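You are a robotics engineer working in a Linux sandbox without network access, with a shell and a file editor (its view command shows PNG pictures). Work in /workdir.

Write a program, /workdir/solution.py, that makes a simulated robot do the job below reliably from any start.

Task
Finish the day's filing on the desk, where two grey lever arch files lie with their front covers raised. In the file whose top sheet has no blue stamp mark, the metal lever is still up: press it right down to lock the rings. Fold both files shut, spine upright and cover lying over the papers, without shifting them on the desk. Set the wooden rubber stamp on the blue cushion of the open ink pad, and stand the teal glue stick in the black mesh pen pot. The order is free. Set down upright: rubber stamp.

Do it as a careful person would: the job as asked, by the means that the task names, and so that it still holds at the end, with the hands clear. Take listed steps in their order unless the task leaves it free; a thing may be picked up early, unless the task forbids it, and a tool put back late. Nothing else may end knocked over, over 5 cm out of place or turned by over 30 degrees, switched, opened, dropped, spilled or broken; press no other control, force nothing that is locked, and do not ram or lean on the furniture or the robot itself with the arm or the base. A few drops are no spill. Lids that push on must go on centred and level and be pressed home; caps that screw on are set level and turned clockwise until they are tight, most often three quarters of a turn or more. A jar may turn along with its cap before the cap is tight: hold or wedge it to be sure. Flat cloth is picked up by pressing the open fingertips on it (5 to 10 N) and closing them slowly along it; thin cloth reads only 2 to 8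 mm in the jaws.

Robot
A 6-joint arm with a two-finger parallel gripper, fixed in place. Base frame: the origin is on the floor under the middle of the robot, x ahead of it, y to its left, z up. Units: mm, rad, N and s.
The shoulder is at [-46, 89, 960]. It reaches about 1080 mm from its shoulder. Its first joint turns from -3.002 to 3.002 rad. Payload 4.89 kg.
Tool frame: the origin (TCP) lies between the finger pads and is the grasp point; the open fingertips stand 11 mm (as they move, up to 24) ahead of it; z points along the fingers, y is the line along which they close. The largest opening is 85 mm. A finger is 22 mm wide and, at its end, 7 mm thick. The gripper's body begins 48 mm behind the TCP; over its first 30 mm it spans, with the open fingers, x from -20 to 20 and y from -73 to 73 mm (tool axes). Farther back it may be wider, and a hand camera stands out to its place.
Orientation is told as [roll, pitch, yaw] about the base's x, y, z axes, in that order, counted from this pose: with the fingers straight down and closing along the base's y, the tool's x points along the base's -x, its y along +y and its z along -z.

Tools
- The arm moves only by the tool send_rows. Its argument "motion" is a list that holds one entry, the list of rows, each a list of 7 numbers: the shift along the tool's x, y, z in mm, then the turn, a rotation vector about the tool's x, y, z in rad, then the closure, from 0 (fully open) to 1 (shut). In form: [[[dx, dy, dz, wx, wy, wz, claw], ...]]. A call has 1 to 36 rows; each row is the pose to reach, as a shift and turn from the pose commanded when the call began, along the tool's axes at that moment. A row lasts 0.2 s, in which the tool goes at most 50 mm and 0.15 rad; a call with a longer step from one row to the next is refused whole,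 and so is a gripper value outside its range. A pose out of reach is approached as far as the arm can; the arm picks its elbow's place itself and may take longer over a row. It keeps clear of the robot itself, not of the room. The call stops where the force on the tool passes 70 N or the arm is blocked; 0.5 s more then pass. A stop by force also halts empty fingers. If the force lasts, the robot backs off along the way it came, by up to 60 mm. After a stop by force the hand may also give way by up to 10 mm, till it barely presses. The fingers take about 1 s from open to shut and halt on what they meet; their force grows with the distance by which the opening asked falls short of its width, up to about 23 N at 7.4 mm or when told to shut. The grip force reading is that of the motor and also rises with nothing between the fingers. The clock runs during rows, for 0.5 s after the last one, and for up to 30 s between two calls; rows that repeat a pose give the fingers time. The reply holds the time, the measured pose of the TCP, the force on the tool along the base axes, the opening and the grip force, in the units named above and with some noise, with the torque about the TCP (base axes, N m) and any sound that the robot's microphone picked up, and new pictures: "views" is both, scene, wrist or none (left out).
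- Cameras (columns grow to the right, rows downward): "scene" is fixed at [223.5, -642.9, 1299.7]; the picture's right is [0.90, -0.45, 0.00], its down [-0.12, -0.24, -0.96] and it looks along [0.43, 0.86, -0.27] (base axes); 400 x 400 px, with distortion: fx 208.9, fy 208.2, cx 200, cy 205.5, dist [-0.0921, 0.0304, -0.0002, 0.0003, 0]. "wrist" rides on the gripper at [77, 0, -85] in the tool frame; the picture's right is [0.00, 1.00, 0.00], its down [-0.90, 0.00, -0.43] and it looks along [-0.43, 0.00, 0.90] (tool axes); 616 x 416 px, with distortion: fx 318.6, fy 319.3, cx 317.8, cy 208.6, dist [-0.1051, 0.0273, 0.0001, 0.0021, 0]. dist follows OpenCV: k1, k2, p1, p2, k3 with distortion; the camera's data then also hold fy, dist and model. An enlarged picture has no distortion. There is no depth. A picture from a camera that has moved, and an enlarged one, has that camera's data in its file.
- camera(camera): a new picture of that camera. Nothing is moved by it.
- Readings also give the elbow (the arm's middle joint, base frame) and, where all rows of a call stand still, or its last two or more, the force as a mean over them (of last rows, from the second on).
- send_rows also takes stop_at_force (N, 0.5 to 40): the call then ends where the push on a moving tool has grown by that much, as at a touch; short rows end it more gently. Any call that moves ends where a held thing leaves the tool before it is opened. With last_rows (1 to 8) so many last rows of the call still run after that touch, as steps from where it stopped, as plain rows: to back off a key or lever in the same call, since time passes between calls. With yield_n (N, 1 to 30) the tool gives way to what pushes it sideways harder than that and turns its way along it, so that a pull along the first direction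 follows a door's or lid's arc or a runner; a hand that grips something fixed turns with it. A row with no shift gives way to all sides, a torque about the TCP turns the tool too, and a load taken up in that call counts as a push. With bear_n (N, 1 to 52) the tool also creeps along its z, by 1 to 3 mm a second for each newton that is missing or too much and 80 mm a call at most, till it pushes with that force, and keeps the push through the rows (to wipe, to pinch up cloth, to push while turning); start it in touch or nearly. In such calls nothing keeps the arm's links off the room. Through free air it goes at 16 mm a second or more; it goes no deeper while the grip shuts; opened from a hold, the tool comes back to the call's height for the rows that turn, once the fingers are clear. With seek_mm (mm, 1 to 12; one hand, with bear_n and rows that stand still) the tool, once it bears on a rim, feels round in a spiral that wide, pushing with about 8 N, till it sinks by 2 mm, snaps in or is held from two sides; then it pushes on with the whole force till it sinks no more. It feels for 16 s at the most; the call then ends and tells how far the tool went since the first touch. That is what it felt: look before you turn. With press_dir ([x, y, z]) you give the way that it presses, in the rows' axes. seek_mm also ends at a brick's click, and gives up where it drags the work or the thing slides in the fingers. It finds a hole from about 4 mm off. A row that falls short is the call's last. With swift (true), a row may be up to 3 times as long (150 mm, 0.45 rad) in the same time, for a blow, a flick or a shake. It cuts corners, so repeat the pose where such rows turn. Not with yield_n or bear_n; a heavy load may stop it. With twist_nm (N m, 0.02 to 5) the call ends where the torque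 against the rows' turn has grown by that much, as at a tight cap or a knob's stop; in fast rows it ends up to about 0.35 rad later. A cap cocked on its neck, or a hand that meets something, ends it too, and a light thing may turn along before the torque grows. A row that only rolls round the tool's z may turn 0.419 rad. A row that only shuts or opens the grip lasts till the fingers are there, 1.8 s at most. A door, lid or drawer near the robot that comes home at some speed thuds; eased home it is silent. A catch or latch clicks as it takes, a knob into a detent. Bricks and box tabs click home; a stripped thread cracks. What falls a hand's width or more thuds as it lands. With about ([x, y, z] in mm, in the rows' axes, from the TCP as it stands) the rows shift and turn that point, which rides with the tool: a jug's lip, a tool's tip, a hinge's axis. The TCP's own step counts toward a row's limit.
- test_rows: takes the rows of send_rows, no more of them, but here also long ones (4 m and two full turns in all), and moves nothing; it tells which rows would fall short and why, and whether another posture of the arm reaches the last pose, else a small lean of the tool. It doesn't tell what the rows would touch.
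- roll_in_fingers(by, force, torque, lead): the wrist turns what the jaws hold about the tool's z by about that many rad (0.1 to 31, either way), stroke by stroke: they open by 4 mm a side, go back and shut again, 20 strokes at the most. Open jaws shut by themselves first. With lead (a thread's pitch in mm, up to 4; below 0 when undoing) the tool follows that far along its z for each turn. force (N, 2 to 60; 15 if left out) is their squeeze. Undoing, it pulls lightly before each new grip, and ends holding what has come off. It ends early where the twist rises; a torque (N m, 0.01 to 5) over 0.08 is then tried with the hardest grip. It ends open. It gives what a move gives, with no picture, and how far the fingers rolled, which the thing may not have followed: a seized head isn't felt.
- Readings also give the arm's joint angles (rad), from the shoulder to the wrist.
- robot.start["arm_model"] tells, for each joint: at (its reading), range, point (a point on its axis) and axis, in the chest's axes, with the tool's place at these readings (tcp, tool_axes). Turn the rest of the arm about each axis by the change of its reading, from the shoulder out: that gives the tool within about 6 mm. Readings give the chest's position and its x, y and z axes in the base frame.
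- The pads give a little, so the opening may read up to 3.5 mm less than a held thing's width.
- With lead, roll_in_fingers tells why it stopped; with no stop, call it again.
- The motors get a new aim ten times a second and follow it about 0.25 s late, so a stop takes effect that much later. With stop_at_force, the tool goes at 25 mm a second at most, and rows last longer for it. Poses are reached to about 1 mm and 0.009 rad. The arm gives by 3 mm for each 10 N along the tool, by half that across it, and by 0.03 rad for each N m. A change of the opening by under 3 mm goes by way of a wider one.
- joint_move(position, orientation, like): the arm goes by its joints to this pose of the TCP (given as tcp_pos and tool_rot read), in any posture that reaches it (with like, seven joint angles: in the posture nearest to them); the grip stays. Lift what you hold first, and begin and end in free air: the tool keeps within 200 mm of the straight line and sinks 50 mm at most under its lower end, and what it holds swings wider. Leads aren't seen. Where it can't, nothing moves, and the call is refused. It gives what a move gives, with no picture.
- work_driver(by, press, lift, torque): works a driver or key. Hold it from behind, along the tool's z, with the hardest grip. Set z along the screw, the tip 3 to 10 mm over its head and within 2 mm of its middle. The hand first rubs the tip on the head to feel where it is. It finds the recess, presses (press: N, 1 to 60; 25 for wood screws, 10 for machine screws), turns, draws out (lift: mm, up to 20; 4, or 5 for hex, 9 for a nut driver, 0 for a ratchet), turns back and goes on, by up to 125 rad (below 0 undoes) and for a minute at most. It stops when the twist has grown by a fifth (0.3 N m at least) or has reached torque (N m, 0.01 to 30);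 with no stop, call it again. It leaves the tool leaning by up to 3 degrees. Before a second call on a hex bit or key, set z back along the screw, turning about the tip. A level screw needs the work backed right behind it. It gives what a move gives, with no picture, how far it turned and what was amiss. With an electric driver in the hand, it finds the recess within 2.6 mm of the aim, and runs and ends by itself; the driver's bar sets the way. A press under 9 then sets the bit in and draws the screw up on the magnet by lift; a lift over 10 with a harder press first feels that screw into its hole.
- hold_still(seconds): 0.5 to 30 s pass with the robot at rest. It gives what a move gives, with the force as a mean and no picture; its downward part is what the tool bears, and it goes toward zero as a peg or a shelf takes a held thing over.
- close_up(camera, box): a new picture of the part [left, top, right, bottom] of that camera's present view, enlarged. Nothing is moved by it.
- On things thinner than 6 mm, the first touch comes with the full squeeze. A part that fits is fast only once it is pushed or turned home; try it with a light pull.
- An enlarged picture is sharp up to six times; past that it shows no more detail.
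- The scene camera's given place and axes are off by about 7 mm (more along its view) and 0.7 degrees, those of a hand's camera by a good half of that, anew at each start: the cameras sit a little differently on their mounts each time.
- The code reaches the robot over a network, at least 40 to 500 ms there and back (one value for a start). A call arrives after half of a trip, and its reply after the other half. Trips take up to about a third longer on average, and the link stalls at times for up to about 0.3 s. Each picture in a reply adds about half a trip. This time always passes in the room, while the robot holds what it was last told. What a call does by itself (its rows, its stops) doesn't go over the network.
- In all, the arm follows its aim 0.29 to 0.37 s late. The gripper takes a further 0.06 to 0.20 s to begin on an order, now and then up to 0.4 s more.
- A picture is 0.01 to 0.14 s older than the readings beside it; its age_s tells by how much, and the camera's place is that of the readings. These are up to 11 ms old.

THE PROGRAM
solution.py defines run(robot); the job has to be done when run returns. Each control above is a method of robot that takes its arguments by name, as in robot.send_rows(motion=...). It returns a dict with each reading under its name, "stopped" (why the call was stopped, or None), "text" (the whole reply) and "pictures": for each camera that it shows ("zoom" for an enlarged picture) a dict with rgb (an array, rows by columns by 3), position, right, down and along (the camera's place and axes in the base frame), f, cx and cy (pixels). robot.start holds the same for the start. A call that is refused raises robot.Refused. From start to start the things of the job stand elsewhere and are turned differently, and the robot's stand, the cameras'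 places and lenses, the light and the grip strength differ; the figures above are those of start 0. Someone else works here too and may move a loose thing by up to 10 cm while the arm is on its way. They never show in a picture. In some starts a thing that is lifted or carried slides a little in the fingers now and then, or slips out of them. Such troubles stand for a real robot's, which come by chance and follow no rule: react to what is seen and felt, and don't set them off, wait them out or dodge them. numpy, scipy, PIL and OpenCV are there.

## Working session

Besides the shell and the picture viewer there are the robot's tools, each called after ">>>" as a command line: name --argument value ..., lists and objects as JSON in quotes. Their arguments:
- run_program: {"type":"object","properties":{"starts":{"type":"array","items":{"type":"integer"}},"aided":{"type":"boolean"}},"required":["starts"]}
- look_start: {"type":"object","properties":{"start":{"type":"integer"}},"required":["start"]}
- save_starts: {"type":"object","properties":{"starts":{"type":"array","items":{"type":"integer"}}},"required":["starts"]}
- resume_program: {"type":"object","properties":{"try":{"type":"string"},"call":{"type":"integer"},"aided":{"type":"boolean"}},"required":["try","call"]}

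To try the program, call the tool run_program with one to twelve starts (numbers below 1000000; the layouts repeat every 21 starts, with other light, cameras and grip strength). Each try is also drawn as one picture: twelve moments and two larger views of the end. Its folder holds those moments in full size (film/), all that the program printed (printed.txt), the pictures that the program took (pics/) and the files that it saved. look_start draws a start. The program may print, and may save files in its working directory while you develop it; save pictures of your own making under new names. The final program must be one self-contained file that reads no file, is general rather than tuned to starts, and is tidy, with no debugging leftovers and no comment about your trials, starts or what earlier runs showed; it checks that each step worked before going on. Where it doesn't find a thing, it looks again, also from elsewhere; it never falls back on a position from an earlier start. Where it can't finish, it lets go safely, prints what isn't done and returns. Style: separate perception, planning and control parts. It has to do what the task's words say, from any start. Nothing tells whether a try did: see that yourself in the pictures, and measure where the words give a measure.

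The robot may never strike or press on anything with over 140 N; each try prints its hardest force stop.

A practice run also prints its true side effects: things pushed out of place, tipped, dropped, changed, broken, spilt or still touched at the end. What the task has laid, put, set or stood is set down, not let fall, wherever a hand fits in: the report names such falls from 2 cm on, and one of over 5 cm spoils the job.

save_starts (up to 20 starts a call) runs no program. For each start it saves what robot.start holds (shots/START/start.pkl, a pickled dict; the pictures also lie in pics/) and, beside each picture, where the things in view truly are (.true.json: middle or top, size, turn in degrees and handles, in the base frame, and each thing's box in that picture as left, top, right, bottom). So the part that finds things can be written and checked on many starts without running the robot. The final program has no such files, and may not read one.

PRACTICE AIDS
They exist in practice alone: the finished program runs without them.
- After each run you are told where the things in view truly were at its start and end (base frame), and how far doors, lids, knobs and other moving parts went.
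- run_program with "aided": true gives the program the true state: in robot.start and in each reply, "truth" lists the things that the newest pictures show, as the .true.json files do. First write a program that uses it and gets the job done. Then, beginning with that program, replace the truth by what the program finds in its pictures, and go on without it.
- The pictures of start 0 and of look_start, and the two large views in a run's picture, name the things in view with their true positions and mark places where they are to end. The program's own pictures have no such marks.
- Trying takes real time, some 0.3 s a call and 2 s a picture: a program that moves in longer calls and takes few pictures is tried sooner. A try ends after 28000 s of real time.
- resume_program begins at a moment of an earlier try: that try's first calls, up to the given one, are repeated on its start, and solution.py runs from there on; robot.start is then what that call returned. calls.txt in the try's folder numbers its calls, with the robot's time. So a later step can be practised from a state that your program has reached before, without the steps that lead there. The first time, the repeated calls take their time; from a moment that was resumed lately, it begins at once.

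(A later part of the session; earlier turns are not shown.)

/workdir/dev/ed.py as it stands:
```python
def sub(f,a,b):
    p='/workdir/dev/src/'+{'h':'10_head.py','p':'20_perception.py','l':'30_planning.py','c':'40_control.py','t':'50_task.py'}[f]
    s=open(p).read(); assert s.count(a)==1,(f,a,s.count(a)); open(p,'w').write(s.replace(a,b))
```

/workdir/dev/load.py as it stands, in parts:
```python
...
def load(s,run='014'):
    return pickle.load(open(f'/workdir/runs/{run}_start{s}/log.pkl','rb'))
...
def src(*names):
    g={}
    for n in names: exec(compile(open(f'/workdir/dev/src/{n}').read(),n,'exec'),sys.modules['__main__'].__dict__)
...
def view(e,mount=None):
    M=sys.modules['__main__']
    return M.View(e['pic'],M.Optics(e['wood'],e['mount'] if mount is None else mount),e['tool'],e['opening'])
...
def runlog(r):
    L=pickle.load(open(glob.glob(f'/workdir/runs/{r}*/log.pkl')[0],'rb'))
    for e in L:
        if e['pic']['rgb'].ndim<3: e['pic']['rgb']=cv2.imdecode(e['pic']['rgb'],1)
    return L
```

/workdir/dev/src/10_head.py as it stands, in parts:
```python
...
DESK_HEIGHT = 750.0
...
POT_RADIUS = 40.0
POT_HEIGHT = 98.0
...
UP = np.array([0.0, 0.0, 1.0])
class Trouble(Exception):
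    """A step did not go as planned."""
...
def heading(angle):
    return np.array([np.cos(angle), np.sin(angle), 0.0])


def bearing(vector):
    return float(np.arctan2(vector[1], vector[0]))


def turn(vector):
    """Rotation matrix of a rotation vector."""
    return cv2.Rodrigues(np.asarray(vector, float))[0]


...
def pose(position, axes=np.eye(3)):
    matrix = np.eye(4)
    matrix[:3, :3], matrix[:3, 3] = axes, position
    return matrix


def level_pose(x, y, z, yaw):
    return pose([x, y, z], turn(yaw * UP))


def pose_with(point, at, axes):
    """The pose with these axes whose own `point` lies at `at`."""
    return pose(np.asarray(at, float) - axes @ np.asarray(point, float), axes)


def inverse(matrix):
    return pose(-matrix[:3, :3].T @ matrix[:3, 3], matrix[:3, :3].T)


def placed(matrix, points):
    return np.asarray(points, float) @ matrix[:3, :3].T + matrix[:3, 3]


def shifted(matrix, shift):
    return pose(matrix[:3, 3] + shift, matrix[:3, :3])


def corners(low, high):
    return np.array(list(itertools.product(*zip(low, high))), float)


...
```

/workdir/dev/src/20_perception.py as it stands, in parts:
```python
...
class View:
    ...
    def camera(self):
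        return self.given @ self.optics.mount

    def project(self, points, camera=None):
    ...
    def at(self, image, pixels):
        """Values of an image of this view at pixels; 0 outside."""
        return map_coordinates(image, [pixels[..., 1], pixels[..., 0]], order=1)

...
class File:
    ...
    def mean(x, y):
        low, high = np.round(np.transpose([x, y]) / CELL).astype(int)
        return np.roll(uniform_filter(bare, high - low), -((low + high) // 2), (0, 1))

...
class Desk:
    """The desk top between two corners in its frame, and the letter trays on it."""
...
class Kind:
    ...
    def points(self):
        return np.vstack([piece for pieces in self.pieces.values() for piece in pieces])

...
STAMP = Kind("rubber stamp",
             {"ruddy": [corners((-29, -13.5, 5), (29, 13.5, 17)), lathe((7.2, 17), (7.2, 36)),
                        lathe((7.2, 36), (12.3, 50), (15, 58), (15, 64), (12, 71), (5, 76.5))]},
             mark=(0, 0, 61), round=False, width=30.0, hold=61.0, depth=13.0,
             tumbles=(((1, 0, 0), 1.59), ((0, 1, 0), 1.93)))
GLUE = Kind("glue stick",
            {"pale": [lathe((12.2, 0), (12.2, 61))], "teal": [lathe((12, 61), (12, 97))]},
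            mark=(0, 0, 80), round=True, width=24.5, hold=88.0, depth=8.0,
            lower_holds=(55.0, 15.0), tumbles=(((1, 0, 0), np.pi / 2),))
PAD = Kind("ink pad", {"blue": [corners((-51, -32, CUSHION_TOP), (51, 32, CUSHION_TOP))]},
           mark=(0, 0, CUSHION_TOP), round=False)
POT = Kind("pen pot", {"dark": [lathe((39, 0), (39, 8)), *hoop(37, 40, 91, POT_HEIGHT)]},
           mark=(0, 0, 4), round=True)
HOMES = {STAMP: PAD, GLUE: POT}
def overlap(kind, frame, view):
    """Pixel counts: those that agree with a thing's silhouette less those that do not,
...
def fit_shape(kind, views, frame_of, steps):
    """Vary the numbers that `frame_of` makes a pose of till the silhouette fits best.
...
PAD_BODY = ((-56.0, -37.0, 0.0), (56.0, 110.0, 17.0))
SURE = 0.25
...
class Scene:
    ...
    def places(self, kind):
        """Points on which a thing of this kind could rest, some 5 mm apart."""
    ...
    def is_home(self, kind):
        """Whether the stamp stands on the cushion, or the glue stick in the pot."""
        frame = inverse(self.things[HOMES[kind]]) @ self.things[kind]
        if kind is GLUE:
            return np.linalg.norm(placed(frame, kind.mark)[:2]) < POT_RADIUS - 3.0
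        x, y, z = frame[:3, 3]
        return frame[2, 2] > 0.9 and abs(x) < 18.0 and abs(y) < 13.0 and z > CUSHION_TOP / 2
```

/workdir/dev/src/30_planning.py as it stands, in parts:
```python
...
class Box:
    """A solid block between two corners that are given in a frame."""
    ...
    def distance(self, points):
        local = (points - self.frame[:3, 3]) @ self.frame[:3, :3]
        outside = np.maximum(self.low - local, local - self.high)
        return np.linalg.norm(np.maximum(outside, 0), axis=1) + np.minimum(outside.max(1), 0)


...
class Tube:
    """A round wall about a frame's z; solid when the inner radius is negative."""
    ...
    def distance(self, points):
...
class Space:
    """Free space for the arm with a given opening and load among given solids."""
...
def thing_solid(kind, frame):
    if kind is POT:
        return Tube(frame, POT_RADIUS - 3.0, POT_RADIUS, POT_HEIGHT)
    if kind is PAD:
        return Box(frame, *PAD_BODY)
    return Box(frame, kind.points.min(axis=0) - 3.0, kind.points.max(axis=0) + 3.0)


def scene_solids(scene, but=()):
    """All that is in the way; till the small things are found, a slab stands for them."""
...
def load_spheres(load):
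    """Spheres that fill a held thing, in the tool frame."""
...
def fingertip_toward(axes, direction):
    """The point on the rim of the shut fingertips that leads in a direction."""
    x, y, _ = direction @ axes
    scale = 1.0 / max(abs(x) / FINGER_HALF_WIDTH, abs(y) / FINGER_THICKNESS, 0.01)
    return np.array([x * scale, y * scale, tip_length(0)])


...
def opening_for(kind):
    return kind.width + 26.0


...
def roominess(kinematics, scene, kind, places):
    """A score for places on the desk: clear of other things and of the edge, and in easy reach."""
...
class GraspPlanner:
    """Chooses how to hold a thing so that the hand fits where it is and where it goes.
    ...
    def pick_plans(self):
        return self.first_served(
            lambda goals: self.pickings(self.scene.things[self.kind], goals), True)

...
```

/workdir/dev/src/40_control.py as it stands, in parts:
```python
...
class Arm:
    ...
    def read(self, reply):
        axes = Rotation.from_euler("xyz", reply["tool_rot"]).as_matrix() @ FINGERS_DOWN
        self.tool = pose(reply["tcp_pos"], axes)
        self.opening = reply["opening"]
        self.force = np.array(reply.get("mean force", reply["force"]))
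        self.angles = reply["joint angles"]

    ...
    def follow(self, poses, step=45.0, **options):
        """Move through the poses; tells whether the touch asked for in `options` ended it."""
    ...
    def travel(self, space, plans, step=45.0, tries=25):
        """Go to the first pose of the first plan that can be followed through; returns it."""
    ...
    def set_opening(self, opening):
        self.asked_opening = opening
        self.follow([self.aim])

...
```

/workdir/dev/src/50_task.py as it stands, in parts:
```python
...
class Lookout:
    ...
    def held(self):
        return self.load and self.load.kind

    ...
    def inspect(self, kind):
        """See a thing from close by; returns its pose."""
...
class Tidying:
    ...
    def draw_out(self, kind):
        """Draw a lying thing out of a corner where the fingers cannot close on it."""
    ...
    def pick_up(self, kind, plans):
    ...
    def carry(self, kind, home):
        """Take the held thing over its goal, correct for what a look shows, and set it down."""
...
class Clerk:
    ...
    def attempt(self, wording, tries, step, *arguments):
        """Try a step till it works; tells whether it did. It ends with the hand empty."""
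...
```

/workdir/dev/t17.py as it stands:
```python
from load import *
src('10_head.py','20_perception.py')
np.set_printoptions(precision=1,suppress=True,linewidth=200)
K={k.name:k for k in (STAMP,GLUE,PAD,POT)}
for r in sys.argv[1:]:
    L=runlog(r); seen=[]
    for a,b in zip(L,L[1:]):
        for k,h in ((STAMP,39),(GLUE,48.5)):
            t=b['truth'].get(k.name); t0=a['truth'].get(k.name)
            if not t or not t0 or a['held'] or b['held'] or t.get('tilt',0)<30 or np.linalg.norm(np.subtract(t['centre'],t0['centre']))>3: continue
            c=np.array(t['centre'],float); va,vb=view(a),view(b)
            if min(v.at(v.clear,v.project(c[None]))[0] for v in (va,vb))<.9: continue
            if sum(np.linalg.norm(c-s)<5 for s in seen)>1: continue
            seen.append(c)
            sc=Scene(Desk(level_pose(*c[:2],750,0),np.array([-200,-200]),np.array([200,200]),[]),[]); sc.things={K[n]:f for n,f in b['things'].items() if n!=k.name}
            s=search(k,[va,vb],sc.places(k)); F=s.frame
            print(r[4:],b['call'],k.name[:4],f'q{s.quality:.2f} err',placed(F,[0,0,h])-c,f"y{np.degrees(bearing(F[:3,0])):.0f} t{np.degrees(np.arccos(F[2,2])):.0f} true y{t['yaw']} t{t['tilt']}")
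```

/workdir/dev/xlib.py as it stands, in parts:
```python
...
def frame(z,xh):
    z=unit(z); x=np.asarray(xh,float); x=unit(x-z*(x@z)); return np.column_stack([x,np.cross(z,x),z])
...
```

```bash
cd /workdir/dev; cp -r src src_bak_a; python3 - <<'E'
from ed import sub
# hand links
sub('l','''        link = np.linspace((inner + 25.5, tip - 51), (55.5 + 0.08 * opening, -64 - 0.27 * opening), 5)
        spheres += [(x, side * y, z, 8) for x in (-7, 7) for y, z in link]
''','''        spheres += [(x, side * y, z, 8) for x in (-7, 7) for y, z in link]
''')
sub('l','''    spheres = [(80, 0, -95, 32), (50''','''    link = np.linspace((inner + 25.5, tip - 51), (55.5 + 0.08 * opening, -64 - 0.27 * opening), 5)
    spheres = [(80, 0, -95, 32), (50''')
# pad as case and lid
sub('p','''PAD_BODY = ((-56.0, -37.0, 0.0), (56.0, 110.0, 17.0))
''','''PAD_CASE = ((-56.0, -37.0, 0.0), (56.0, 37.0, 17.0))
PAD_LID = ((-56.0, 37.0, 0.0), (56.0, 110.0, 12.0))
''')
sub('p','''(local > PAD_BODY[0]) & (local < PAD_BODY[1])''','''(local > PAD_CASE[0]) & (local < PAD_CASE[1])''')
sub('p','''corners(*PAD_BODY)))''','''np.vstack([corners(*PAD_CASE), corners(*PAD_LID)])))''')
sub('p','''            hulls.append(placed(self.things[PAD], np.vstack([corners(*PAD_CASE), corners(*PAD_LID)])))
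''','''            hulls += [placed(self.things[PAD], corners(*part)) for part in (PAD_CASE, PAD_LID)]
''')
sub('l','''def thing_solid(kind, frame):
    if kind is POT:
        return Tube(frame, POT_RADIUS - 3.0, POT_RADIUS, POT_HEIGHT)
    if kind is PAD:
        return Box(frame, *PAD_BODY)
    return Box(frame, kind.points.min(axis=0) - 3.0, kind.points.max(axis=0) + 3.0)
''','''def thing_solids(kind, frame):
    low, high = kind.points.min(axis=0) - 3.0, kind.points.max(axis=0) + 3.0
    if kind is POT:
        return [Tube(frame, POT_RADIUS - 3.0, POT_RADIUS, POT_HEIGHT)]
    if kind is GLUE:
        return [Tube(frame @ pose(low[2] * UP), -np.inf, high[0], high[2] - low[2])]
    if kind is STAMP:
        return [Box(frame, low, high)]
    (left, near, _), (right, far, rim) = PAD_LID
    return [Box(frame, *PAD_CASE), Box(frame, (left, near, 0), (right, far, 2)),
            Box(frame, (left, far - 6, 0), (right, far, rim)),
            Box(frame, (left, near, 0), (left + 6, far, rim)),
            Box(frame, (right - 6, near, 0), (right, far, rim))]
''')
sub('l','''    solids += [thing_solid(kind, frame) for kind, frame in scene.things.items() if kind not in but]
''','''    solids += [solid for kind, frame in scene.things.items() if kind not in but
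               for solid in thing_solids(kind, frame)]
''')
sub('l','''def load_spheres(load):
    """Spheres that fill a held thing, in the tool frame."""
    kind = load.kind
''','''def thing_spheres(kind, frame):
    """Spheres that fill the stamp or the glue stick at a pose."""
''')
sub('l','''placed(load.grip, spheres[:, :3])''','''placed(frame, spheres[:, :3])''')
sub('t','''        return Space(self.arm.kinematics, solids, self.held.width, load_spheres(self.load))''','''        return Space(self.arm.kinematics, solids, self.held.width,
                     thing_spheres(self.held, self.load.grip))''')
sub('l','''    spot = np.append(placed(scene.things[kind], kind.hold * UP)[:2], DESK_HEIGHT)
    top = placed(scene.things[kind], kind.hold * UP)[2] + kind.width / 2 - DESK_HEIGHT
    ways = np.array([heading(angle) for angle in np.arange(12) * np.pi / 6])
    scores = sum(roominess(kinematics, scene, kind, spot + far * ways) for far in (15, 35, 60))
    whole, around = (Space(kinematics, scene_solids(scene, but), 0.0) for but in ([], [kind]))
    outward = heading(bearing(spot - kinematics.base))
    strokes = [(-30.0, 4.0, 50.0, whole), (-45.0, 4.0, 50.0, whole),
               (0.0, top - 5.0, 18.0, around), (5.0, top - 5.0, 23.0, around)]
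    for way, (first, height, last, space) in itertools.product(ways[np.argsort(-scores)[:2]], strokes):
''','''    spot = np.append(placed(scene.things[kind], kind.hold * UP)[:2], DESK_HEIGHT)
    top = placed(scene.things[kind], kind.hold * UP)[2] + kind.width / 2 - DESK_HEIGHT
    whole, around = (Space(kinematics, scene_solids(scene, but), 0.0) for but in ([], [kind]))
    body = thing_spheres(kind, scene.things[kind])

    def promise(way):
        room = [min((solid.distance(body[:, :3] + far * way) - body[:, 3]).min()
                    for solid in around.solids[1:]) for far in (15, 35)]
        return (roominess(kinematics, scene, kind, spot + np.outer((15, 35, 60), way)).sum()
                + 5.0 * np.minimum(room, 0.0).sum())

    ways = sorted(map(heading, np.arange(12) * np.pi / 6), key=promise, reverse=True)
    outward = heading(bearing(spot - kinematics.base))
    strokes = [(-30.0, 4.0, 50.0, whole), (-45.0, 4.0, 50.0, whole),
               (0.0, top - 5.0, 18.0, around), (5.0, top - 5.0, 23.0, around)]
    for way, (first, height, last, space) in itertools.product(ways[:4], strokes):
''')
sub('l','''            start, end = (pose_with(fingertip_toward(axes, -UP), spot + far * way + height * UP, axes)
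                          for far in (first, last))
''','''            tip = fingertip_toward(axes, -UP)
            start, end = (pose_with(tip, spot + far * way + height * UP, axes)
                          for far in (first, last))
''')
sub('l','''Tube(frame, POT_RADIUS - 3.0, POT_RADIUS, POT_HEIGHT)''','''Tube(frame, POT_RADIUS - 3.0, POT_RADIUS + 3.0, POT_HEIGHT)''')
# misses
sub('t','''        lookout, scene = self.lookout, self.lookout.scene
        for _ in range(15):
            if lookout.load is not None:
                self.carry(kind, home=self.misses < 2)
                continue
            lookout.inspect(HOMES[kind])
            upright = lookout.inspect(kind)[2, 2] > 0.9
            if HOMES[kind] in scene.things and scene.is_home(kind):
                return
            plans = GraspPlanner(self.arm.kinematics, scene, kind).pick_plans()
            if upright or (plans and self.misses < 2):
                self.pick_up(kind, plans)
            else:
                self.draw_out(kind)
        raise Trouble(f"the {kind.name} does not stay in its place")
''','''        for _ in range(15):
            try:
                if self.lookout.load is not None:
                    self.carry(kind, home=self.misses < 2)
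                elif self.sees_at_home(kind):
                    return
                else:
                    self.take_hold(kind)
            except Trouble as trouble:
                self.misses = 0 if isinstance(trouble, Slipped) else self.misses + 1
                raise
        raise Trouble(f"the {kind.name} does not stay in its place")

    def sees_at_home(self, kind):
        self.lookout.inspect(HOMES[kind])
        self.lookout.inspect(kind)
        return HOMES[kind] in self.lookout.scene.things and self.lookout.scene.is_home(kind)

    def take_hold(self, kind):
        """Pick a thing up; one that lies where that does not work is drawn out first."""
        scene = self.lookout.scene
        plans = GraspPlanner(self.arm.kinematics, scene, kind).pick_plans()
        if scene.things[kind][2, 2] > 0.9 or (plans and self.misses < 2):
            self.pick_up(kind, plans)
        else:
            self.draw_out(kind)
''')
sub('t','''        self.misses += 1
        self.arm.set_opening(opening_for(kind))
        plan =''','''        self.arm.set_opening(opening_for(kind))
        plan =''')
sub('t','''            if scene.doubted:
                raise Trouble("something has been moved")
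''','''            if scene.doubted:
                self.arm.follow(plan[:1], 15.0)
                return
''')
sub('t','''    def pick_up(self, kind, plans):
''','''    def pick_up(self, kind, plans):
        """Grasp a thing and lift it, unless a last look shows that something has been moved."""
''')
sub('t','''        self.misses += 1
        for looks''','''        for looks''')
sub('t','''        locked = self.attempt("pressing the lever down", 3, self.files.lock_lever, unmarked)
        if not locked:
            self.undone.append("folding the file whose lever is up")
        steps = [(f"folding the {side} file", 3, self.files.fold, file)
                 for file, side in zip(self.lookout.scene.files, ("right", "left"))
                 if locked or file is not unmarked]
        steps += [(f"putting the {kind.name} to the {home.name}", 10, self.tidying.put_away, kind)
                  for kind, home in HOMES.items()]
        for _ in range(2):
            steps = [step for step in steps if self.attempt(*step)]
''','''        scene, locked = self.lookout.scene, False
        for _ in range(2):
            self.undone, scene.lost = [], []
            locked = locked or self.attempt("pressing the lever down", 3,
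                                            self.files.lock_lever, unmarked)
            for file, side in zip(scene.files, ("right", "left")):
                if locked or file is not unmarked:
                    self.attempt(f"folding the {side} file", 3, self.files.fold, file)
                else:
                    self.undone.append(f"folding the {side} file (its lever is not down)")
            for kind, home in HOMES.items():
                self.attempt(f"putting the {kind.name} to the {home.name}", 8,
                             self.tidying.put_away, kind)
''')
E
sed -n 175,215p src/50_task.py >/dev/null; python3 t17.py 019_start53 019_start56 019_start57 019_start58 023_start53 023_start56 023_start57 023_start58 > /tmp/t17_old.txt; wc -l /tmp/t17_old.txt; cut -c1-120 /tmp/t17_old.txt
```

```text
92 /tmp/t17_old.txt
start53 317 glue q1.22 err [ 3.2 -2.5 -8.8] y-123 t90 true y-137.0 t80
start53 321 glue q2.04 err [ 1.7 -1.6 -8.8] y-122 t90 true y-137.0 t80
start56 198 rubb q0.87 err [-5.7 -1.6  5.5] y117 t91 true y118.0 t74
start56 202 rubb q0.90 err [-4.5 -1.3  5.5] y118 t91 true y118.0 t74
start56 247 rubb q0.94 err [ 0.4 -0.4 -0.5] y107 t91 true y105.0 t89
start56 251 rubb q0.95 err [ 0.4  0.  -0.5] y106 t91 true y105.0 t89
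start56 268 rubb q0.95 err [ 1.2  1.  -0.5] y104 t91 true y105.0 t89
start56 272 rubb q0.96 err [-1.6 -0.3 -0.5] y105 t91 true y105.0 t89
start56 394 glue q1.35 err [ 1.3  0.7 -0.8] y-44 t90 true y136.0 t90
start56 407 glue q1.11 err [ 3.2  3.3 -0.8] y-44 t90 true y136.0 t90
start57 197 rubb q0.86 err [ 4.1 -1.  -0.5] y-107 t91 true y72.0 t89
start57 211 rubb q0.94 err [ 0.5 -0.5 -0.5] y-108 t91 true y72.0 t89
start57 371 glue q1.02 err [ 3.2 -2.7 -0.8] y41 t90 true y-138.0 t90
start57 375 glue q1.17 err [ 1.8 -1.4 -0.8] y41 t90 true y-138.0 t90
start58 195 rubb q0.94 err [ 2.3 -1.4 -0.5] y-146 t91 true y35.0 t89
start58 199 rubb q0.81 err [ 3.9 -4.2 -0.5] y-146 t91 true y35.0 t89
start58 355 glue q1.33 err [ 0.2  0.  -0.8] y-44 t90 true y-44.0 t90
start58 369 glue q1.22 err [-1.8 -1.1 -0.8] y-43 t90 true y-44.0 t90
start58 415 glue q1.21 err [-0.   0.8  0.2] y89 t90 true y90.0 t90
start58 417 glue q1.26 err [-0.2  0.6  0.2] y89 t90 true y90.0 t90
start53 172 rubb q0.93 err [4.  1.5 0.8] y29 t111 true y-151.0 t108
start53 176 rubb q0.96 err [3.1 0.7 0.8] y29 t111 true y-151.0 t108
start53 207 rubb q0.86 err [1.7 5.2 3.5] y-1 t91 true y180.0 t81
start53 211 rubb q0.87 err [1.7 5.1 3.5] y-1 t91 true y180.0 t81
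start53 283 glue q1.27 err [ 3.1 -1.2 -7.8] y-118 t90 true y60.0 t94
start53 296 glue q1.08 err [ 8.1 -3.2 -7.8] y-118 t90 true y60.0 t94
start53 311 glue q1.24 err [ 3.7 -1.2 -7.8] y-122 t90 true y58.0 t94
start53 324 glue q1.09 err [ 8.1 -3.  -7.8] y-122 t90 true y58.0 t94
start53 339 glue q1.23 err [ 3.9 -1.6 -7.8] y-121 t90 true y56.0 t94
start53 351 glue q1.22 err [ 4.  -1.3 -7.8] y-126 t90 true y56.0 t94
start53 429 glue q1.23 err [ 3.1 -1.3 -8.8] y-123 t90 true y54.0 t95
start53 450 glue q1.29 err [ 3.9 -0.4 -8.8] y-123 t90 true y54.0 t95
start53 482 glue q1.16 err [ 4.  -0.6 -8.8] y-124 t90 true y61.0 t80
start53 495 glue q0.75 err [11.  -5.  -8.8] y-124 t90 true y61.0 t80
start53 516 glue q0.03 err [-167.6  115.8  -39.8] y178 t90 true y87.0 t180
start53 520 glue q-0.43 err [192.5 236.4 -39.8] y-5 t90 true y87.0 t180
start56 279 glue q1.00 err [ 2.2  3.  -0.8] y145 t90 true y-35.0 t90
start56 283 glue q0.99 err [ 2.8  3.6 -0.8] y145 t90 true y-35.0 t90
start56 305 glue q1.02 err [1.6 2.4 0.2] y145 t90 true y-35.0 t90
start56 309 glue q1.03 err [2.2 3.1 0.2] y145 t90 true y-35.0 t90
start56 367 glue q1.00 err [2.9 3.1 0.2] y141 t90 true y-39.0 t90
start56 371 glue q1.02 err [3.6 3.6 0.2] y141 t90 true y-39.0 t90
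start56 405 glue q0.97 err [3.  2.5 0.2] y135 t90 true y-45.0 t90
start56 409 glue q1.02 err [3.3 2.5 0.2] y135 t90 true y-45.0 t90
start56 430 glue q1.10 err [1.7 1.7 0.2] y138 t90 true y-42.0 t90
start56 434 glue q1.20 err [1.4 1.3 0.2] y138 t90 true y-42.0 t90
start56 487 glue q1.24 err [ 0.1  0.7 -0.8] y136 t90 true y-43.0 t90
start56 491 glue q1.33 err [ 0.4  0.9 -0.8] y136 t90 true y-43.0 t90
start56 518 glue q1.00 err [ 4.   2.7 -0.8] y130 t90 true y-50.0 t90
start56 531 glue q1.30 err [ 1.2  1.5 -0.8] y130 t90 true y-50.0 t90
start56 549 glue q1.19 err [ 1.4  1.2 -0.8] y130 t90 true y130.0 t90
start56 562 glue q1.29 err [ 0.2  1.2 -0.8] y130 t90 true y130.0 t90
start57 173 rubb q0.53 err [ 6.8 -0.5 -1. ] y50 t0 true y70.0 t30
start57 177 rubb q0.80 err [ 6.7 -2.5 -1. ] y51 t0 true y70.0 t30
start57 207 rubb q0.91 err [ 2.9 -0.9 -0.5] y-103 t91 true y77.0 t89
start57 221 rubb q0.94 err [ 0.9 -0.7 -0.5] y-103 t91 true y77.0 t89
start57 283 rubb q0.90 err [ 3.1 -0.8 -0.5] y-102 t91 true y78.0 t89
start57 297 rubb q0.93 err [ 1.1 -0.8 -0.5] y-101 t91 true y78.0 t89
start57 359 rubb q0.90 err [ 3.9 -1.3 -0.5] y-104 t91 true y77.0 t89
start57 373 rubb q0.92 err [ 0.8 -0.6 -0.5] y-103 t91 true y77.0 t89
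start57 458 glue q1.00 err [ 3.1 -1.3  0.2] y60 t90 true y60.0 t90
start57 462 glue q1.06 err [ 2.9 -1.4  0.2] y59 t90 true y60.0 t90
start57 482 glue q1.11 err [ 2.3 -1.4  0.2] y60 t90 true y60.0 t90
start57 486 glue q1.11 err [ 2.1 -1.5  0.2] y60 t90 true y60.0 t90
start57 518 glue q1.19 err [ 1.6 -0.3 -0.8] y-85 t90 true y-85.0 t90
start57 522 glue q1.30 err [ 1.8 -0.6 -0.8] y-85 t90 true y-85.0 t90
start57 542 glue q1.28 err [ 1.7  0.5 -0.8] y-88 t90 true y92.0 t90
start57 546 glue q1.33 err [ 1.5  0.3 -0.8] y-88 t90 true y92.0 t90
start57 566 glue q1.30 err [ 1.4 -0.2 -0.8] y-88 t90 true y92.0 t90
start57 570 glue q1.31 err [ 1.4 -0.5 -0.8] y-88 t90 true y92.0 t90
start57 603 glue q1.35 err [ 0.1  0.7 -0.8] y-120 t90 true y60.0 t90
start57 608 glue q1.11 err [ 3.3 -0.6 -0.8] y-120 t90 true y60.0 t90
start57 667 glue q1.33 err [1.1 0.6 0.2] y-102 t90 true y78.0 t90
start57 671 glue q1.37 err [0.8 0.5 0.2] y-103 t90 true y78.0 t90
start57 743 glue q1.33 err [0.7 0.2 0.2] y-141 t90 true y38.0 t90
start57 747 glue q1.35 err [ 0.7 -0.2  0.2] y-142 t90 true y38.0 t90
start58 172 rubb q0.97 err [ 2.8  0.9 -0.5] y-72 t91 true y-71.0 t89
start58 176 rubb q0.98 err [ 2.9  0.6 -0.5] y-71 t91 true y-71.0 t89
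start58 305 glue q0.85 err [ 8.3  2.4 -7.8] y124 t90 true y-58.0 t99
start58 309 glue q1.13 err [ 2.4  0.1 -7.8] y123 t90 true y-58.0 t99
start58 329 glue q0.94 err [ 5.7  1.7 -7.8] y124 t90 true y-55.0 t100
start58 333 glue q1.19 err [ 3.  -0.  -7.8] y123 t90 true y-55.0 t100
start58 353 glue q0.92 err [ 5.4  1.4 -8.8] y124 t90 true y-47.0 t100
start58 357 glue q1.18 err [ 2.7  0.1 -8.8] y123 t90 true y-47.0 t100
start58 377 glue q0.87 err [ 5.8  1.8 -8.8] y120 t90 true y33.0 t101
start58 381 glue q1.14 err [ 2.4  0.2 -8.8] y119 t90 true y33.0 t101
start58 402 glue q0.82 err [ 7.2  2.2 -9.8] y111 t90 true y94.0 t102
start58 406 glue q1.10 err [ 2.9  1.3 -9.8] y109 t90 true y94.0 t102
start58 436 glue q1.32 err [ 0.8  0.6 -0.8] y145 t90 true y145.0 t90
start58 440 glue q1.41 err [ 0.7 -0.2 -0.8] y144 t90 true y145.0 t90
start58 479 glue q1.05 err [-4.  -1.3  0.2] y120 t90 true y120.0 t90
start58 481 glue q1.07 err [-4.6 -1.2  0.2] y120 t90 true y120.0 t90
```

```bash
cd /workdir/dev; python3 - <<'E'
from ed import sub
sub('p','''def search(kind, views, places):
    """The best sighting of a thing, in any of its ways to rest, on any of the places."""
''','''def fit_freely(kind, views, frame):
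    """Fit a thing that may lean or lie on something; this takes views from two sides."""
    pivot = pose(kind.points.mean(axis=0))

    def frame_of(values):
        shift, spin = values[:3], np.append(values[3:], 0.0)[:3]
        return shifted(frame @ pivot @ pose([0, 0, 0], turn(spin)) @ inverse(pivot), shift)

    return fit_shape(kind, views, frame_of, np.repeat([5.0, 0.2], [3, 3 - kind.round]))


def search(kind, views, places):
    """The best sighting of a thing, in any of its ways to rest, on any of the places."""
''')
sub('p','''    return max(sightings, key=lambda one: one.area * (1.0 if one.frame[2, 2] > 0.9 else 0.9))
''','''    best = max(sightings, key=lambda one: one.area * (1.0 if one.frame[2, 2] > 0.9 else 0.9))
    if not kind.tumbles or best.quality < SURE:
        return best
    free = fit_freely(kind, views, best.frame)
    return free if free.area > 1.08 * best.area else best
''')
E
cat > t22.py <<'E'
from load import *
src('10_head.py','20_perception.py')
np.set_printoptions(precision=1,suppress=True,linewidth=200)
K={k.name:k for k in (STAMP,GLUE,PAD,POT)}
_ff=fit_freely; last={}
def fit_freely(k,v,f):
    r=_ff(k,v,f); last['b']=(f,sum(overlap(k,f,x) for x in v)[0]); last['f']=r; return r
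for r in sys.argv[1:]:
    L=runlog(r); seen=[]
    for a,b in zip(L,L[1:]):
        for k,h in ((STAMP,39),(GLUE,48.5)):
            t=b['truth'].get(k.name); t0=a['truth'].get(k.name)
            if not t or not t0 or a['held'] or b['held'] or np.linalg.norm(np.subtract(t['centre'],t0['centre']))>3: continue
            c=np.array(t['centre'],float); va,vb=view(a),view(b)
            e=[v.camera[:3,3]-c for v in (va,vb)]
            if not all(370<np.linalg.norm(x)<520 for x in e) or np.linalg.norm(e[0]-e[1])<60: continue
            if min(v.at(v.clear,v.project(c[None]))[0] for v in (va,vb))<.9: continue
            if sum(np.linalg.norm(c-s)<8 for s in seen)>0: continue
            seen.append(c); last.clear()
            sc=Scene(Desk(level_pose(*c[:2],750,0),np.array([-200,-200]),np.array([200,200]),[]),[]); sc.things={K[n]:f for n,f in b['things'].items() if n!=k.name}
            s=search(k,[va,vb],sc.places(k))
            if not last: print(r,b['call'],k.name[:4],'none'); continue
            F,A=last['b']; G=last['f'].frame
            print(r[-2:],b['call'],k.name[:2],f"base{np.linalg.norm(e[0]-e[1]):.0f}",placed(F,[0,0,h])-c,f"t{np.degrees(np.arccos(F[2,2])):.0f} x{last['f'].area/A:.2f}",placed(G,[0,0,h])-c,f"t{np.degrees(np.arccos(min(1,G[2,2]))):.0f} true t{t['tilt']}")
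E
python3 t22.py 019_start53 019_start56 019_start57 019_start58 023_start53 023_start56 023_start57 023_start58
```

```text
53 161 ru base114 [1.8 1.4 0. ] t0 x1.01 [1.5 2.  2.1] t1 true t0
53 161 gl base114 [0.9 2.  0.5] t0 x1.03 [0.8 2.2 2.2] t3 true t0
53 195 ru base113 [1.7 1.3 0. ] t0 x1.01 [1.6 1.6 2.5] t0 true t0
53 275 ru base128 [2.3 1.2 0. ] t0 x1.01 [2.4 1.6 0.2] t1 true t0
53 317 gl base128 [ 3.2 -2.5 -8.8] t90 x1.16 [1.3 1.4 1.8] t77 true t80
56 164 ru base115 [0.3 0.8 0. ] t0 x1.02 [0.4 0.3 4.3] t2 true t0
56 164 gl base115 [1.  0.1 0.5] t0 x1.07 [0.6 0.1 3.1] t4 true t0
56 198 ru base116 [-5.7 -1.6  5.5] t91 x1.01 [-5.4 -1.5  5.3] t87 true t74
56 247 ru base170 [ 0.4 -0.4 -0.5] t91 x1.03 [ 0.5 -0.2  4.1] t91 true t89
56 272 ru base115 [-1.6 -0.3 -0.5] t91 x1.04 [-3.8  0.3  3.5] t98 true t89
56 394 gl base87 [ 1.3  0.7 -0.8] t90 x1.03 [0.5 0.6 2.3] t83 true t90
56 455 gl base219 [0.6 0.8 0.5] t0 x1.02 [1.1 1.6 2.2] t3 true t0
57 162 ru base111 [0.5 0.8 0. ] t0 x1.01 [0.3 0.6 2.2] t1 true t0
57 162 gl base111 [0.4 0.2 0.5] t0 x1.02 [1.3 0.9 1. ] t2 true t0
57 197 ru base111 [ 4.1 -1.  -0.5] t91 x1.06 [ 3.5 -0.1  4.5] t82 true t89
57 314 ru base112 [0.1 0.3 0. ] t0 x1.01 [-0.4  1.   2.4] t1 true t0
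57 371 gl base110 [ 3.2 -2.7 -0.8] t90 x1.01 [ 2.5 -1.7  2.5] t90 true t90
58 161 ru base115 [0.4 0.6 0. ] t0 x1.01 [-0.1  0.9  3.3] t2 true t0
58 195 ru base115 [ 2.3 -1.4 -0.5] t91 x1.02 [ 1.7 -2.2  4.3] t89 true t89
58 195 gl base115 [0.5 0.3 0.5] t0 x1.01 [0.3 0.5 2.7] t1 true t0
58 302 ru base115 [-0.8 -0.7 -2. ] t0 x1.16 [-1.4  0.4  1.1] t10 true t13
58 355 gl base116 [ 0.2  0.  -0.8] t90 x1.02 [-0.1  0.2  0.9] t85 true t90
53 172 ru base114 [4.  1.5 0.8] t111 x1.01 [3.6 2.7 4.8] t110 true t108
53 172 gl base114 [0.9 0.6 0.5] t0 x1.04 [0.5 1.1 3.3] t3 true t0
53 207 ru base113 [1.7 5.2 3.5] t91 x1.07 [1.7 4.8 3.6] t72 true t81
53 283 gl base167 [ 3.1 -1.2 -7.8] t90 x1.10 [1.6 0.4 2.6] t88 true t94
53 311 gl base168 [ 3.7 -1.2 -7.8] t90 x1.11 [2.  1.6 3.9] t88 true t94
53 339 gl base167 [ 3.9 -1.6 -7.8] t90 x1.11 [1.6 0.9 3.3] t89 true t94
53 401 ru base113 [1.9 0.5 0. ] t0 x1.02 [1.7 0.3 0.5] t2 true t0
53 482 gl base167 [ 4.  -0.6 -8.8] t90 x1.21 [1.3 1.4 2.8] t76 true t80
53 552 gl base114 [164.7 250.  -39.8] t90 x8.49 [-88.1 183.9 243.6] t47 true t180
56 172 ru base116 [-0.   0.1  0. ] t0 x1.02 [-0.7  0.3  4. ] t2 true t0
56 172 gl base116 [ 0.6 -0.1  0.5] t0 x1.04 [0.3 0.1 3.1] t3 true t0
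56 206 ru base115 [0.2 1.  0. ] t0 x1.02 [-0.5  1.   3.5] t1 true t0
56 279 ru base170 [-0.   0.6  0. ] t0 x1.00 [-0.5  1.   1.4] t1 true t0
56 279 gl base170 [ 2.2  3.  -0.8] t90 x1.01 [1.7 3.3 1.5] t93 true t90
56 305 gl base170 [1.6 2.4 0.2] t90 x1.01 [1.2 2.7 2.2] t92 true t90
56 367 gl base169 [2.9 3.1 0.2] t90 x1.01 [2.7 3.7 2. ] t94 true t90
56 430 gl base170 [1.7 1.7 0.2] t90 x1.02 [0.6 1.3 3.2] t89 true t90
56 487 gl base115 [ 0.1  0.7 -0.8] t90 x1.02 [-0.4  0.5  2.1] t85 true t90
56 518 gl base115 [ 4.   2.7 -0.8] t90 x1.01 [2.9 2.  1.9] t91 true t90
56 549 gl base116 [ 1.4  1.2 -0.8] t90 x1.02 [ 0.6  0.6 -1.2] t80 true t90
57 173 ru base164 [ 6.8 -0.5 -1. ] t0 x1.49 [0.3 2.5 4. ] t28 true t30
57 207 ru base165 [ 2.9 -0.9 -0.5] t91 x1.04 [3.  0.  2.4] t85 true t89
57 283 ru base165 [ 3.1 -0.8 -0.5] t91 x1.04 [2.6 0.3 3.1] t85 true t89
57 359 ru base164 [ 3.9 -1.3 -0.5] t91 x1.02 [ 3.5 -0.3  2.9] t86 true t89
57 432 ru base145 [ 0.6 -0.8  0. ] t0 x1.03 [ 0.9 -1.3 -0.6] t4 true t0
57 458 gl base111 [ 3.1 -1.3  0.2] t90 x1.00 [ 2.7 -1.   0.2] t83 true t90
57 482 gl base111 [ 2.3 -1.4  0.2] t90 x1.01 [ 1.7 -0.9  1.5] t88 true t90
57 518 gl base111 [ 1.6 -0.3 -0.8] t90 x1.03 [0.2 0.3 1.1] t86 true t90
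57 566 gl base164 [ 1.4 -0.2 -0.8] t90 x1.02 [0.9 0.5 2.3] t86 true t90
57 643 gl base111 [ 0.1  0.8 -0.8] t90 x1.01 [0.4 0.9 1. ] t89 true t90
57 667 gl base111 [1.1 0.6 0.2] t90 x1.02 [0.4 0.9 1.2] t85 true t90
57 743 gl base112 [0.7 0.2 0.2] t90 x1.03 [0.6 0.4 1.7] t84 true t90
58 172 ru base115 [ 2.8  0.9 -0.5] t91 x1.07 [2.7 1.6 4.2] t81 true t89
58 172 gl base115 [1.1 0.5 0.5] t0 x1.00 [1.1 0.5 1.1] t0 true t0
58 305 gl base115 [ 8.3  2.4 -7.8] t90 x1.05 [ 6.9  3.6 -1.9] t104 true t99
58 353 gl base115 [ 5.4  1.4 -8.8] t90 x1.03 [ 4.8  2.2 -1.9] t101 true t100
58 377 gl base115 [ 5.8  1.8 -8.8] t90 x1.06 [ 5.8  2.5 -1.8] t103 true t101
58 402 gl base115 [ 7.2  2.2 -9.8] t90 x1.08 [ 5.7  2.6 -0.7] t104 true t102
58 436 gl base114 [ 0.8  0.6 -0.8] t90 x1.04 [ 1.3  0.8 -1.1] t79 true t90
```

```bash
cd /workdir/dev; python3 - <<'E'
s=open('t22.py').read()
a=s.index('            print(r[-2:]')
s=s[:a]+'''            d=placed(G,[0,0,h])-placed(F,[0,0,h]); ang=np.degrees(np.arccos(min(1,G[:3,2]@F[:3,2])))
            real=abs((placed(F,[0,0,h])-c)[2])>3 or abs(np.degrees(np.arccos(F[2,2]))-t['tilt'])>8
            print('R' if real else '-',k.name[0],f"{last['f'].area/A:.2f} m{k.travel(F,G):.0f} z{d[2]:.0f} a{ang:.0f}",end=' | ')
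'''
open('t23.py','w').write(s)
E
python3 t23.py 019_start53 019_start56 019_start57 019_start58 023_start53 023_start56 023_start57 023_start58 | tr '|' '\n' | sort -k1,1 -k3,3 | tr '\n' '|'
```

```text
 | - g 1.00 m1 z1 a0 | - g 1.00 m4 z-0 a7 | - r 1.00 m1 z1 a1 | - g 1.01 m1 z2 a2 | - g 1.01 m1 z2 a3 | - g 1.01 m1 z2 a4 | - g 1.01 m2 z2 a1 | - g 1.01 m2 z3 a1 | - g 1.01 m3 z1 a2 | - g 1.01 m3 z2 a1 | - g 1.01 m4 z3 a0 | - r 1.01 m1 z0 a1 | - r 1.01 m2 z2 a0 | - r 1.01 m2 z2 a1 | - r 1.01 m3 z2 a1 | - r 1.01 m3 z3 a2 | - r 1.01 m4 z4 a1 | - g 1.02 m0 z1 a2 | - g 1.02 m2 z2 a3 | - g 1.02 m4 z1 a5 | - g 1.02 m4 z3 a1 | - g 1.02 m5 z2 a6 | - g 1.02 m5 z3 a4 | - g 1.02 m6 z-0 a10 | - g 1.02 m6 z3 a5 | - r 1.02 m1 z0 a2 | - r 1.02 m4 z4 a1 | - r 1.02 m4 z4 a2 | - r 1.02 m4 z4 a2 | - r 1.02 m6 z3 a6 | - r 1.02 m6 z5 a2 | - g 1.03 m2 z2 a3 | - g 1.03 m5 z1 a6 | - g 1.03 m5 z2 a5 | - g 1.03 m7 z3 a7 | - r 1.03 m1 z-1 a4 | - r 1.03 m5 z5 a0 | - g 1.04 m3 z3 a3 | - g 1.04 m3 z3 a3 | - g 1.04 m6 z-0 a12 | - r 1.04 m3 z4 a7 | - r 1.04 m5 z3 a6 | - r 1.04 m6 z4 a7 | - r 1.06 m9 z5 a9 | - g 1.07 m3 z3 a4 | - r 1.07 m9 z5 a10 | R r 1.01 m1 z-0 a4 | R g 1.03 m1 z7 a12 | R g 1.05 m2 z6 a15 | R g 1.06 m1 z7 a13 | R r 1.07 m7 z0 a19 | R g 1.08 m3 z9 a14 | R g 1.10 m12 z10 a2 | R g 1.11 m12 z11 a1 | R g 1.11 m13 z12 a2 | R g 1.16 m19 z11 a14 | R r 1.16 m6 z3 a10 | R g 1.21 m19 z12 a14 | R r 1.49 m18 z5 a28 | R g 8.49 m406 z283 a43 |- r 1.01 m2 z2 a1 |
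```

```bash
cd /workdir/dev; python3 - <<'E'
from ed import sub
sub('p','''    return free if free.area > 1.08 * best.area else best
''','''    shift = placed(free.frame, kind.middle) - placed(best.frame, kind.middle)
    telling = shift[2] > 5.5 or free.area > 1.12 * best.area
    return free if telling and np.linalg.norm(shift) < 25.0 else best
''')
sub('p','''    pivot = pose(kind.points.mean(axis=0))
''','''    pivot = pose(kind.middle)
''')
sub('p','''    @property
    def rests(self):''','''    @property
    def middle(self):
        return (self.points.min(axis=0) + self.points.max(axis=0)) / 2

    @property
    def rests(self):''')
sub('p','''tumbles=(((1, 0, 0), np.pi / 2),))''','''tumbles=(((1, 0, 0), np.pi / 2), ((1, 0, 0), np.pi)))''')
E
python3 t17.py 019_start53 019_start56 023_start53 023_start57 023_start58 > /tmp/t17_new.txt;  grep -vxFf /tmp/t17_old.txt /tmp/t17_new.txt | cut -c1-120
```

```text
start53 317 glue q1.27 err [1.5 1.6 1.9] y-125 t77 true y-137.0 t80
start53 321 glue q2.02 err [1.5 1.4 1.3] y-125 t78 true y-137.0 t80
start56 268 rubb q0.90 err [-1.8  4.5  5.5] y103 t96 true y105.0 t89
start53 283 glue q1.30 err [1.5 0.6 3. ] y-118 t87 true y60.0 t94
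start53 296 glue q1.17 err [1.4 0.5 2.5] y-118 t92 true y60.0 t94
start53 311 glue q1.28 err [2.1 1.5 3. ] y-122 t88 true y58.0 t94
start53 324 glue q1.17 err [2.  1.1 2.5] y-122 t92 true y58.0 t94
start53 339 glue q1.29 err [1.6 0.8 3.6] y-121 t89 true y56.0 t94
start53 351 glue q1.56 err [ 2.3 -0.1  4. ] y-121 t90 true y56.0 t94
start53 429 glue q1.30 err [1.4 0.9 2.2] y-123 t90 true y54.0 t95
start53 450 glue q1.28 err [1.8 0.7 2.2] y-123 t88 true y54.0 t95
start53 482 glue q1.25 err [1.2 1.6 3.1] y-124 t76 true y61.0 t80
start53 495 glue q1.11 err [2.2 1.1 1.9] y-124 t79 true y61.0 t80
start53 516 glue q0.40 err [1.8 1.3 0.5] y97 t180 true y87.0 t180
start53 520 glue q0.42 err [1.  2.6 0.5] y51 t180 true y87.0 t180
start57 173 rubb q0.84 err [-0.1  3.   5.1] y70 t28 true y70.0 t30
start58 309 glue q1.15 err [ 1.5  0.2 -2. ] y124 t86 true y-58.0 t99
start58 329 glue q0.95 err [ 4.5  1.7 -1.9] y123 t95 true y-55.0 t100
start58 353 glue q0.95 err [ 5.1  2.2 -2.6] y122 t102 true y-47.0 t100
start58 377 glue q0.92 err [ 5.8  2.6 -2. ] y118 t104 true y33.0 t101
start58 381 glue q1.16 err [ 1.4 -0.2 -3.2] y119 t85 true y33.0 t101
start58 402 glue q0.87 err [ 5.8  2.5 -1.4] y110 t102 true y94.0 t102
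start58 406 glue q1.12 err [ 1.8  0.8 -4.1] y109 t85 true y94.0 t102
```

```bash
cd /workdir; grep -n -B12 -A6 "left the tool" runs/023_start56/trace.txt | grep -v "True q" | cut -c1-190 | head -24; grep -h "SLID" runs/01[5-8]*/trace.txt | cut -c1-120 | head -20; grep -c SLID runs/01[5-8]*/trace.txt | grep -v ":0"
```

```text
364-[495 790s]  pick_up glue stick 
370-[504 804s]    opening 24.9 tilt 0.0
371-[505 804s]    in hand q0.83 s0.9 hold[-34.11   0.6   23.3 ] turn[ 3.15 -0.    0.17] centre[846.25 197.52 761.8 ] [812.9 162.4 764.5] y136 t93 true [843.0, 193.0, 762.0] y-43.0 t90
372-[505 804s]    grip kept centre [846.65 197.06 762.2 ] [813.2 161.9 762.2] y136 t90
373-[506 806s]  carry glue stick 
374:[508 811s]    stop: stopped in row 13: the held thing left the tool; the command [746.7  48.2 814.7] [0.1, -0.3, 0.0]
375:[508 811s]   TROUBLE carry stopped in row 13: the held thing left the tool; the commanded pose is now the measured one
376:[508 811s]  TROUBLE put_away stopped in row 13: the held thing left the tool; the commanded pose is now the measured one
377-[510 815s] put_away glue stick
378-[510 815s]  inspect pen pot
380-[514 819s]    glue False q-2.33 s1.0 d0.0 [702.   18.3 794. ] y124 t90 true [767.0, 88.0, 763.0] y-50.0 t90
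--
391-[522 828s]  inspect glue stick
396-[526 832s]  pick_up glue stick 
399-[535 846s]    opening 24.8 tilt 37.0
400-[536 846s]    in hand q1.36 s0.9 hold[ 3.59  0.47 13.87] turn[-4.38  0.03  0.79] centre[767.89  89.71 763.73] [730.8  58.6 760. ] y130 t86 true [767.0, 88.0, 762.0] y-50.0 t90
401-[536 846s]    grip kept centre [768.37  89.5  762.2 ] [731.2  58.3 762.2] y130 t90
402-[537 848s]  carry glue stick 
403:[539 854s]    stop: stopped in row 23: the held thing left the tool; the command [ 742.   112.7 1082.3] [-1.0, 0.2, 1.5]
404-[539 854s]     heard: thud
405:[539 854s]   TROUBLE carry stopped in row 23: the held thing left the tool; the commanded pose is now the measured one
406:[539 854s]  TROUBLE put_away stopped in row 23: the held thing left the tool; the commanded pose is now the measured one
407-[541 858s] put_away glue stick
408-[541 858s]  inspect pen pot
[168 303s]    grip SLID centre [ 709.98 -722.5   829.96] [ 710.2 -722.6  791. ] y125 t0
[199 355s]    grip SLID centre [637.07 819.99 917.42] [637.1 819.4 868.9] y14 t1
[202 414s]    grip SLID centre [584.56 837.4  916.8 ] [584.3 836.2 868.3] y-0 t1
[199 352s]    grip SLID centre [1039.29   84.79  917.3 ] [1039.6   85.   868.8] y-16 t0
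runs/016_start5/trace.txt:1
runs/017_start19/trace.txt:1
runs/018_start45/trace.txt:1
runs/018_start46/trace.txt:1
```

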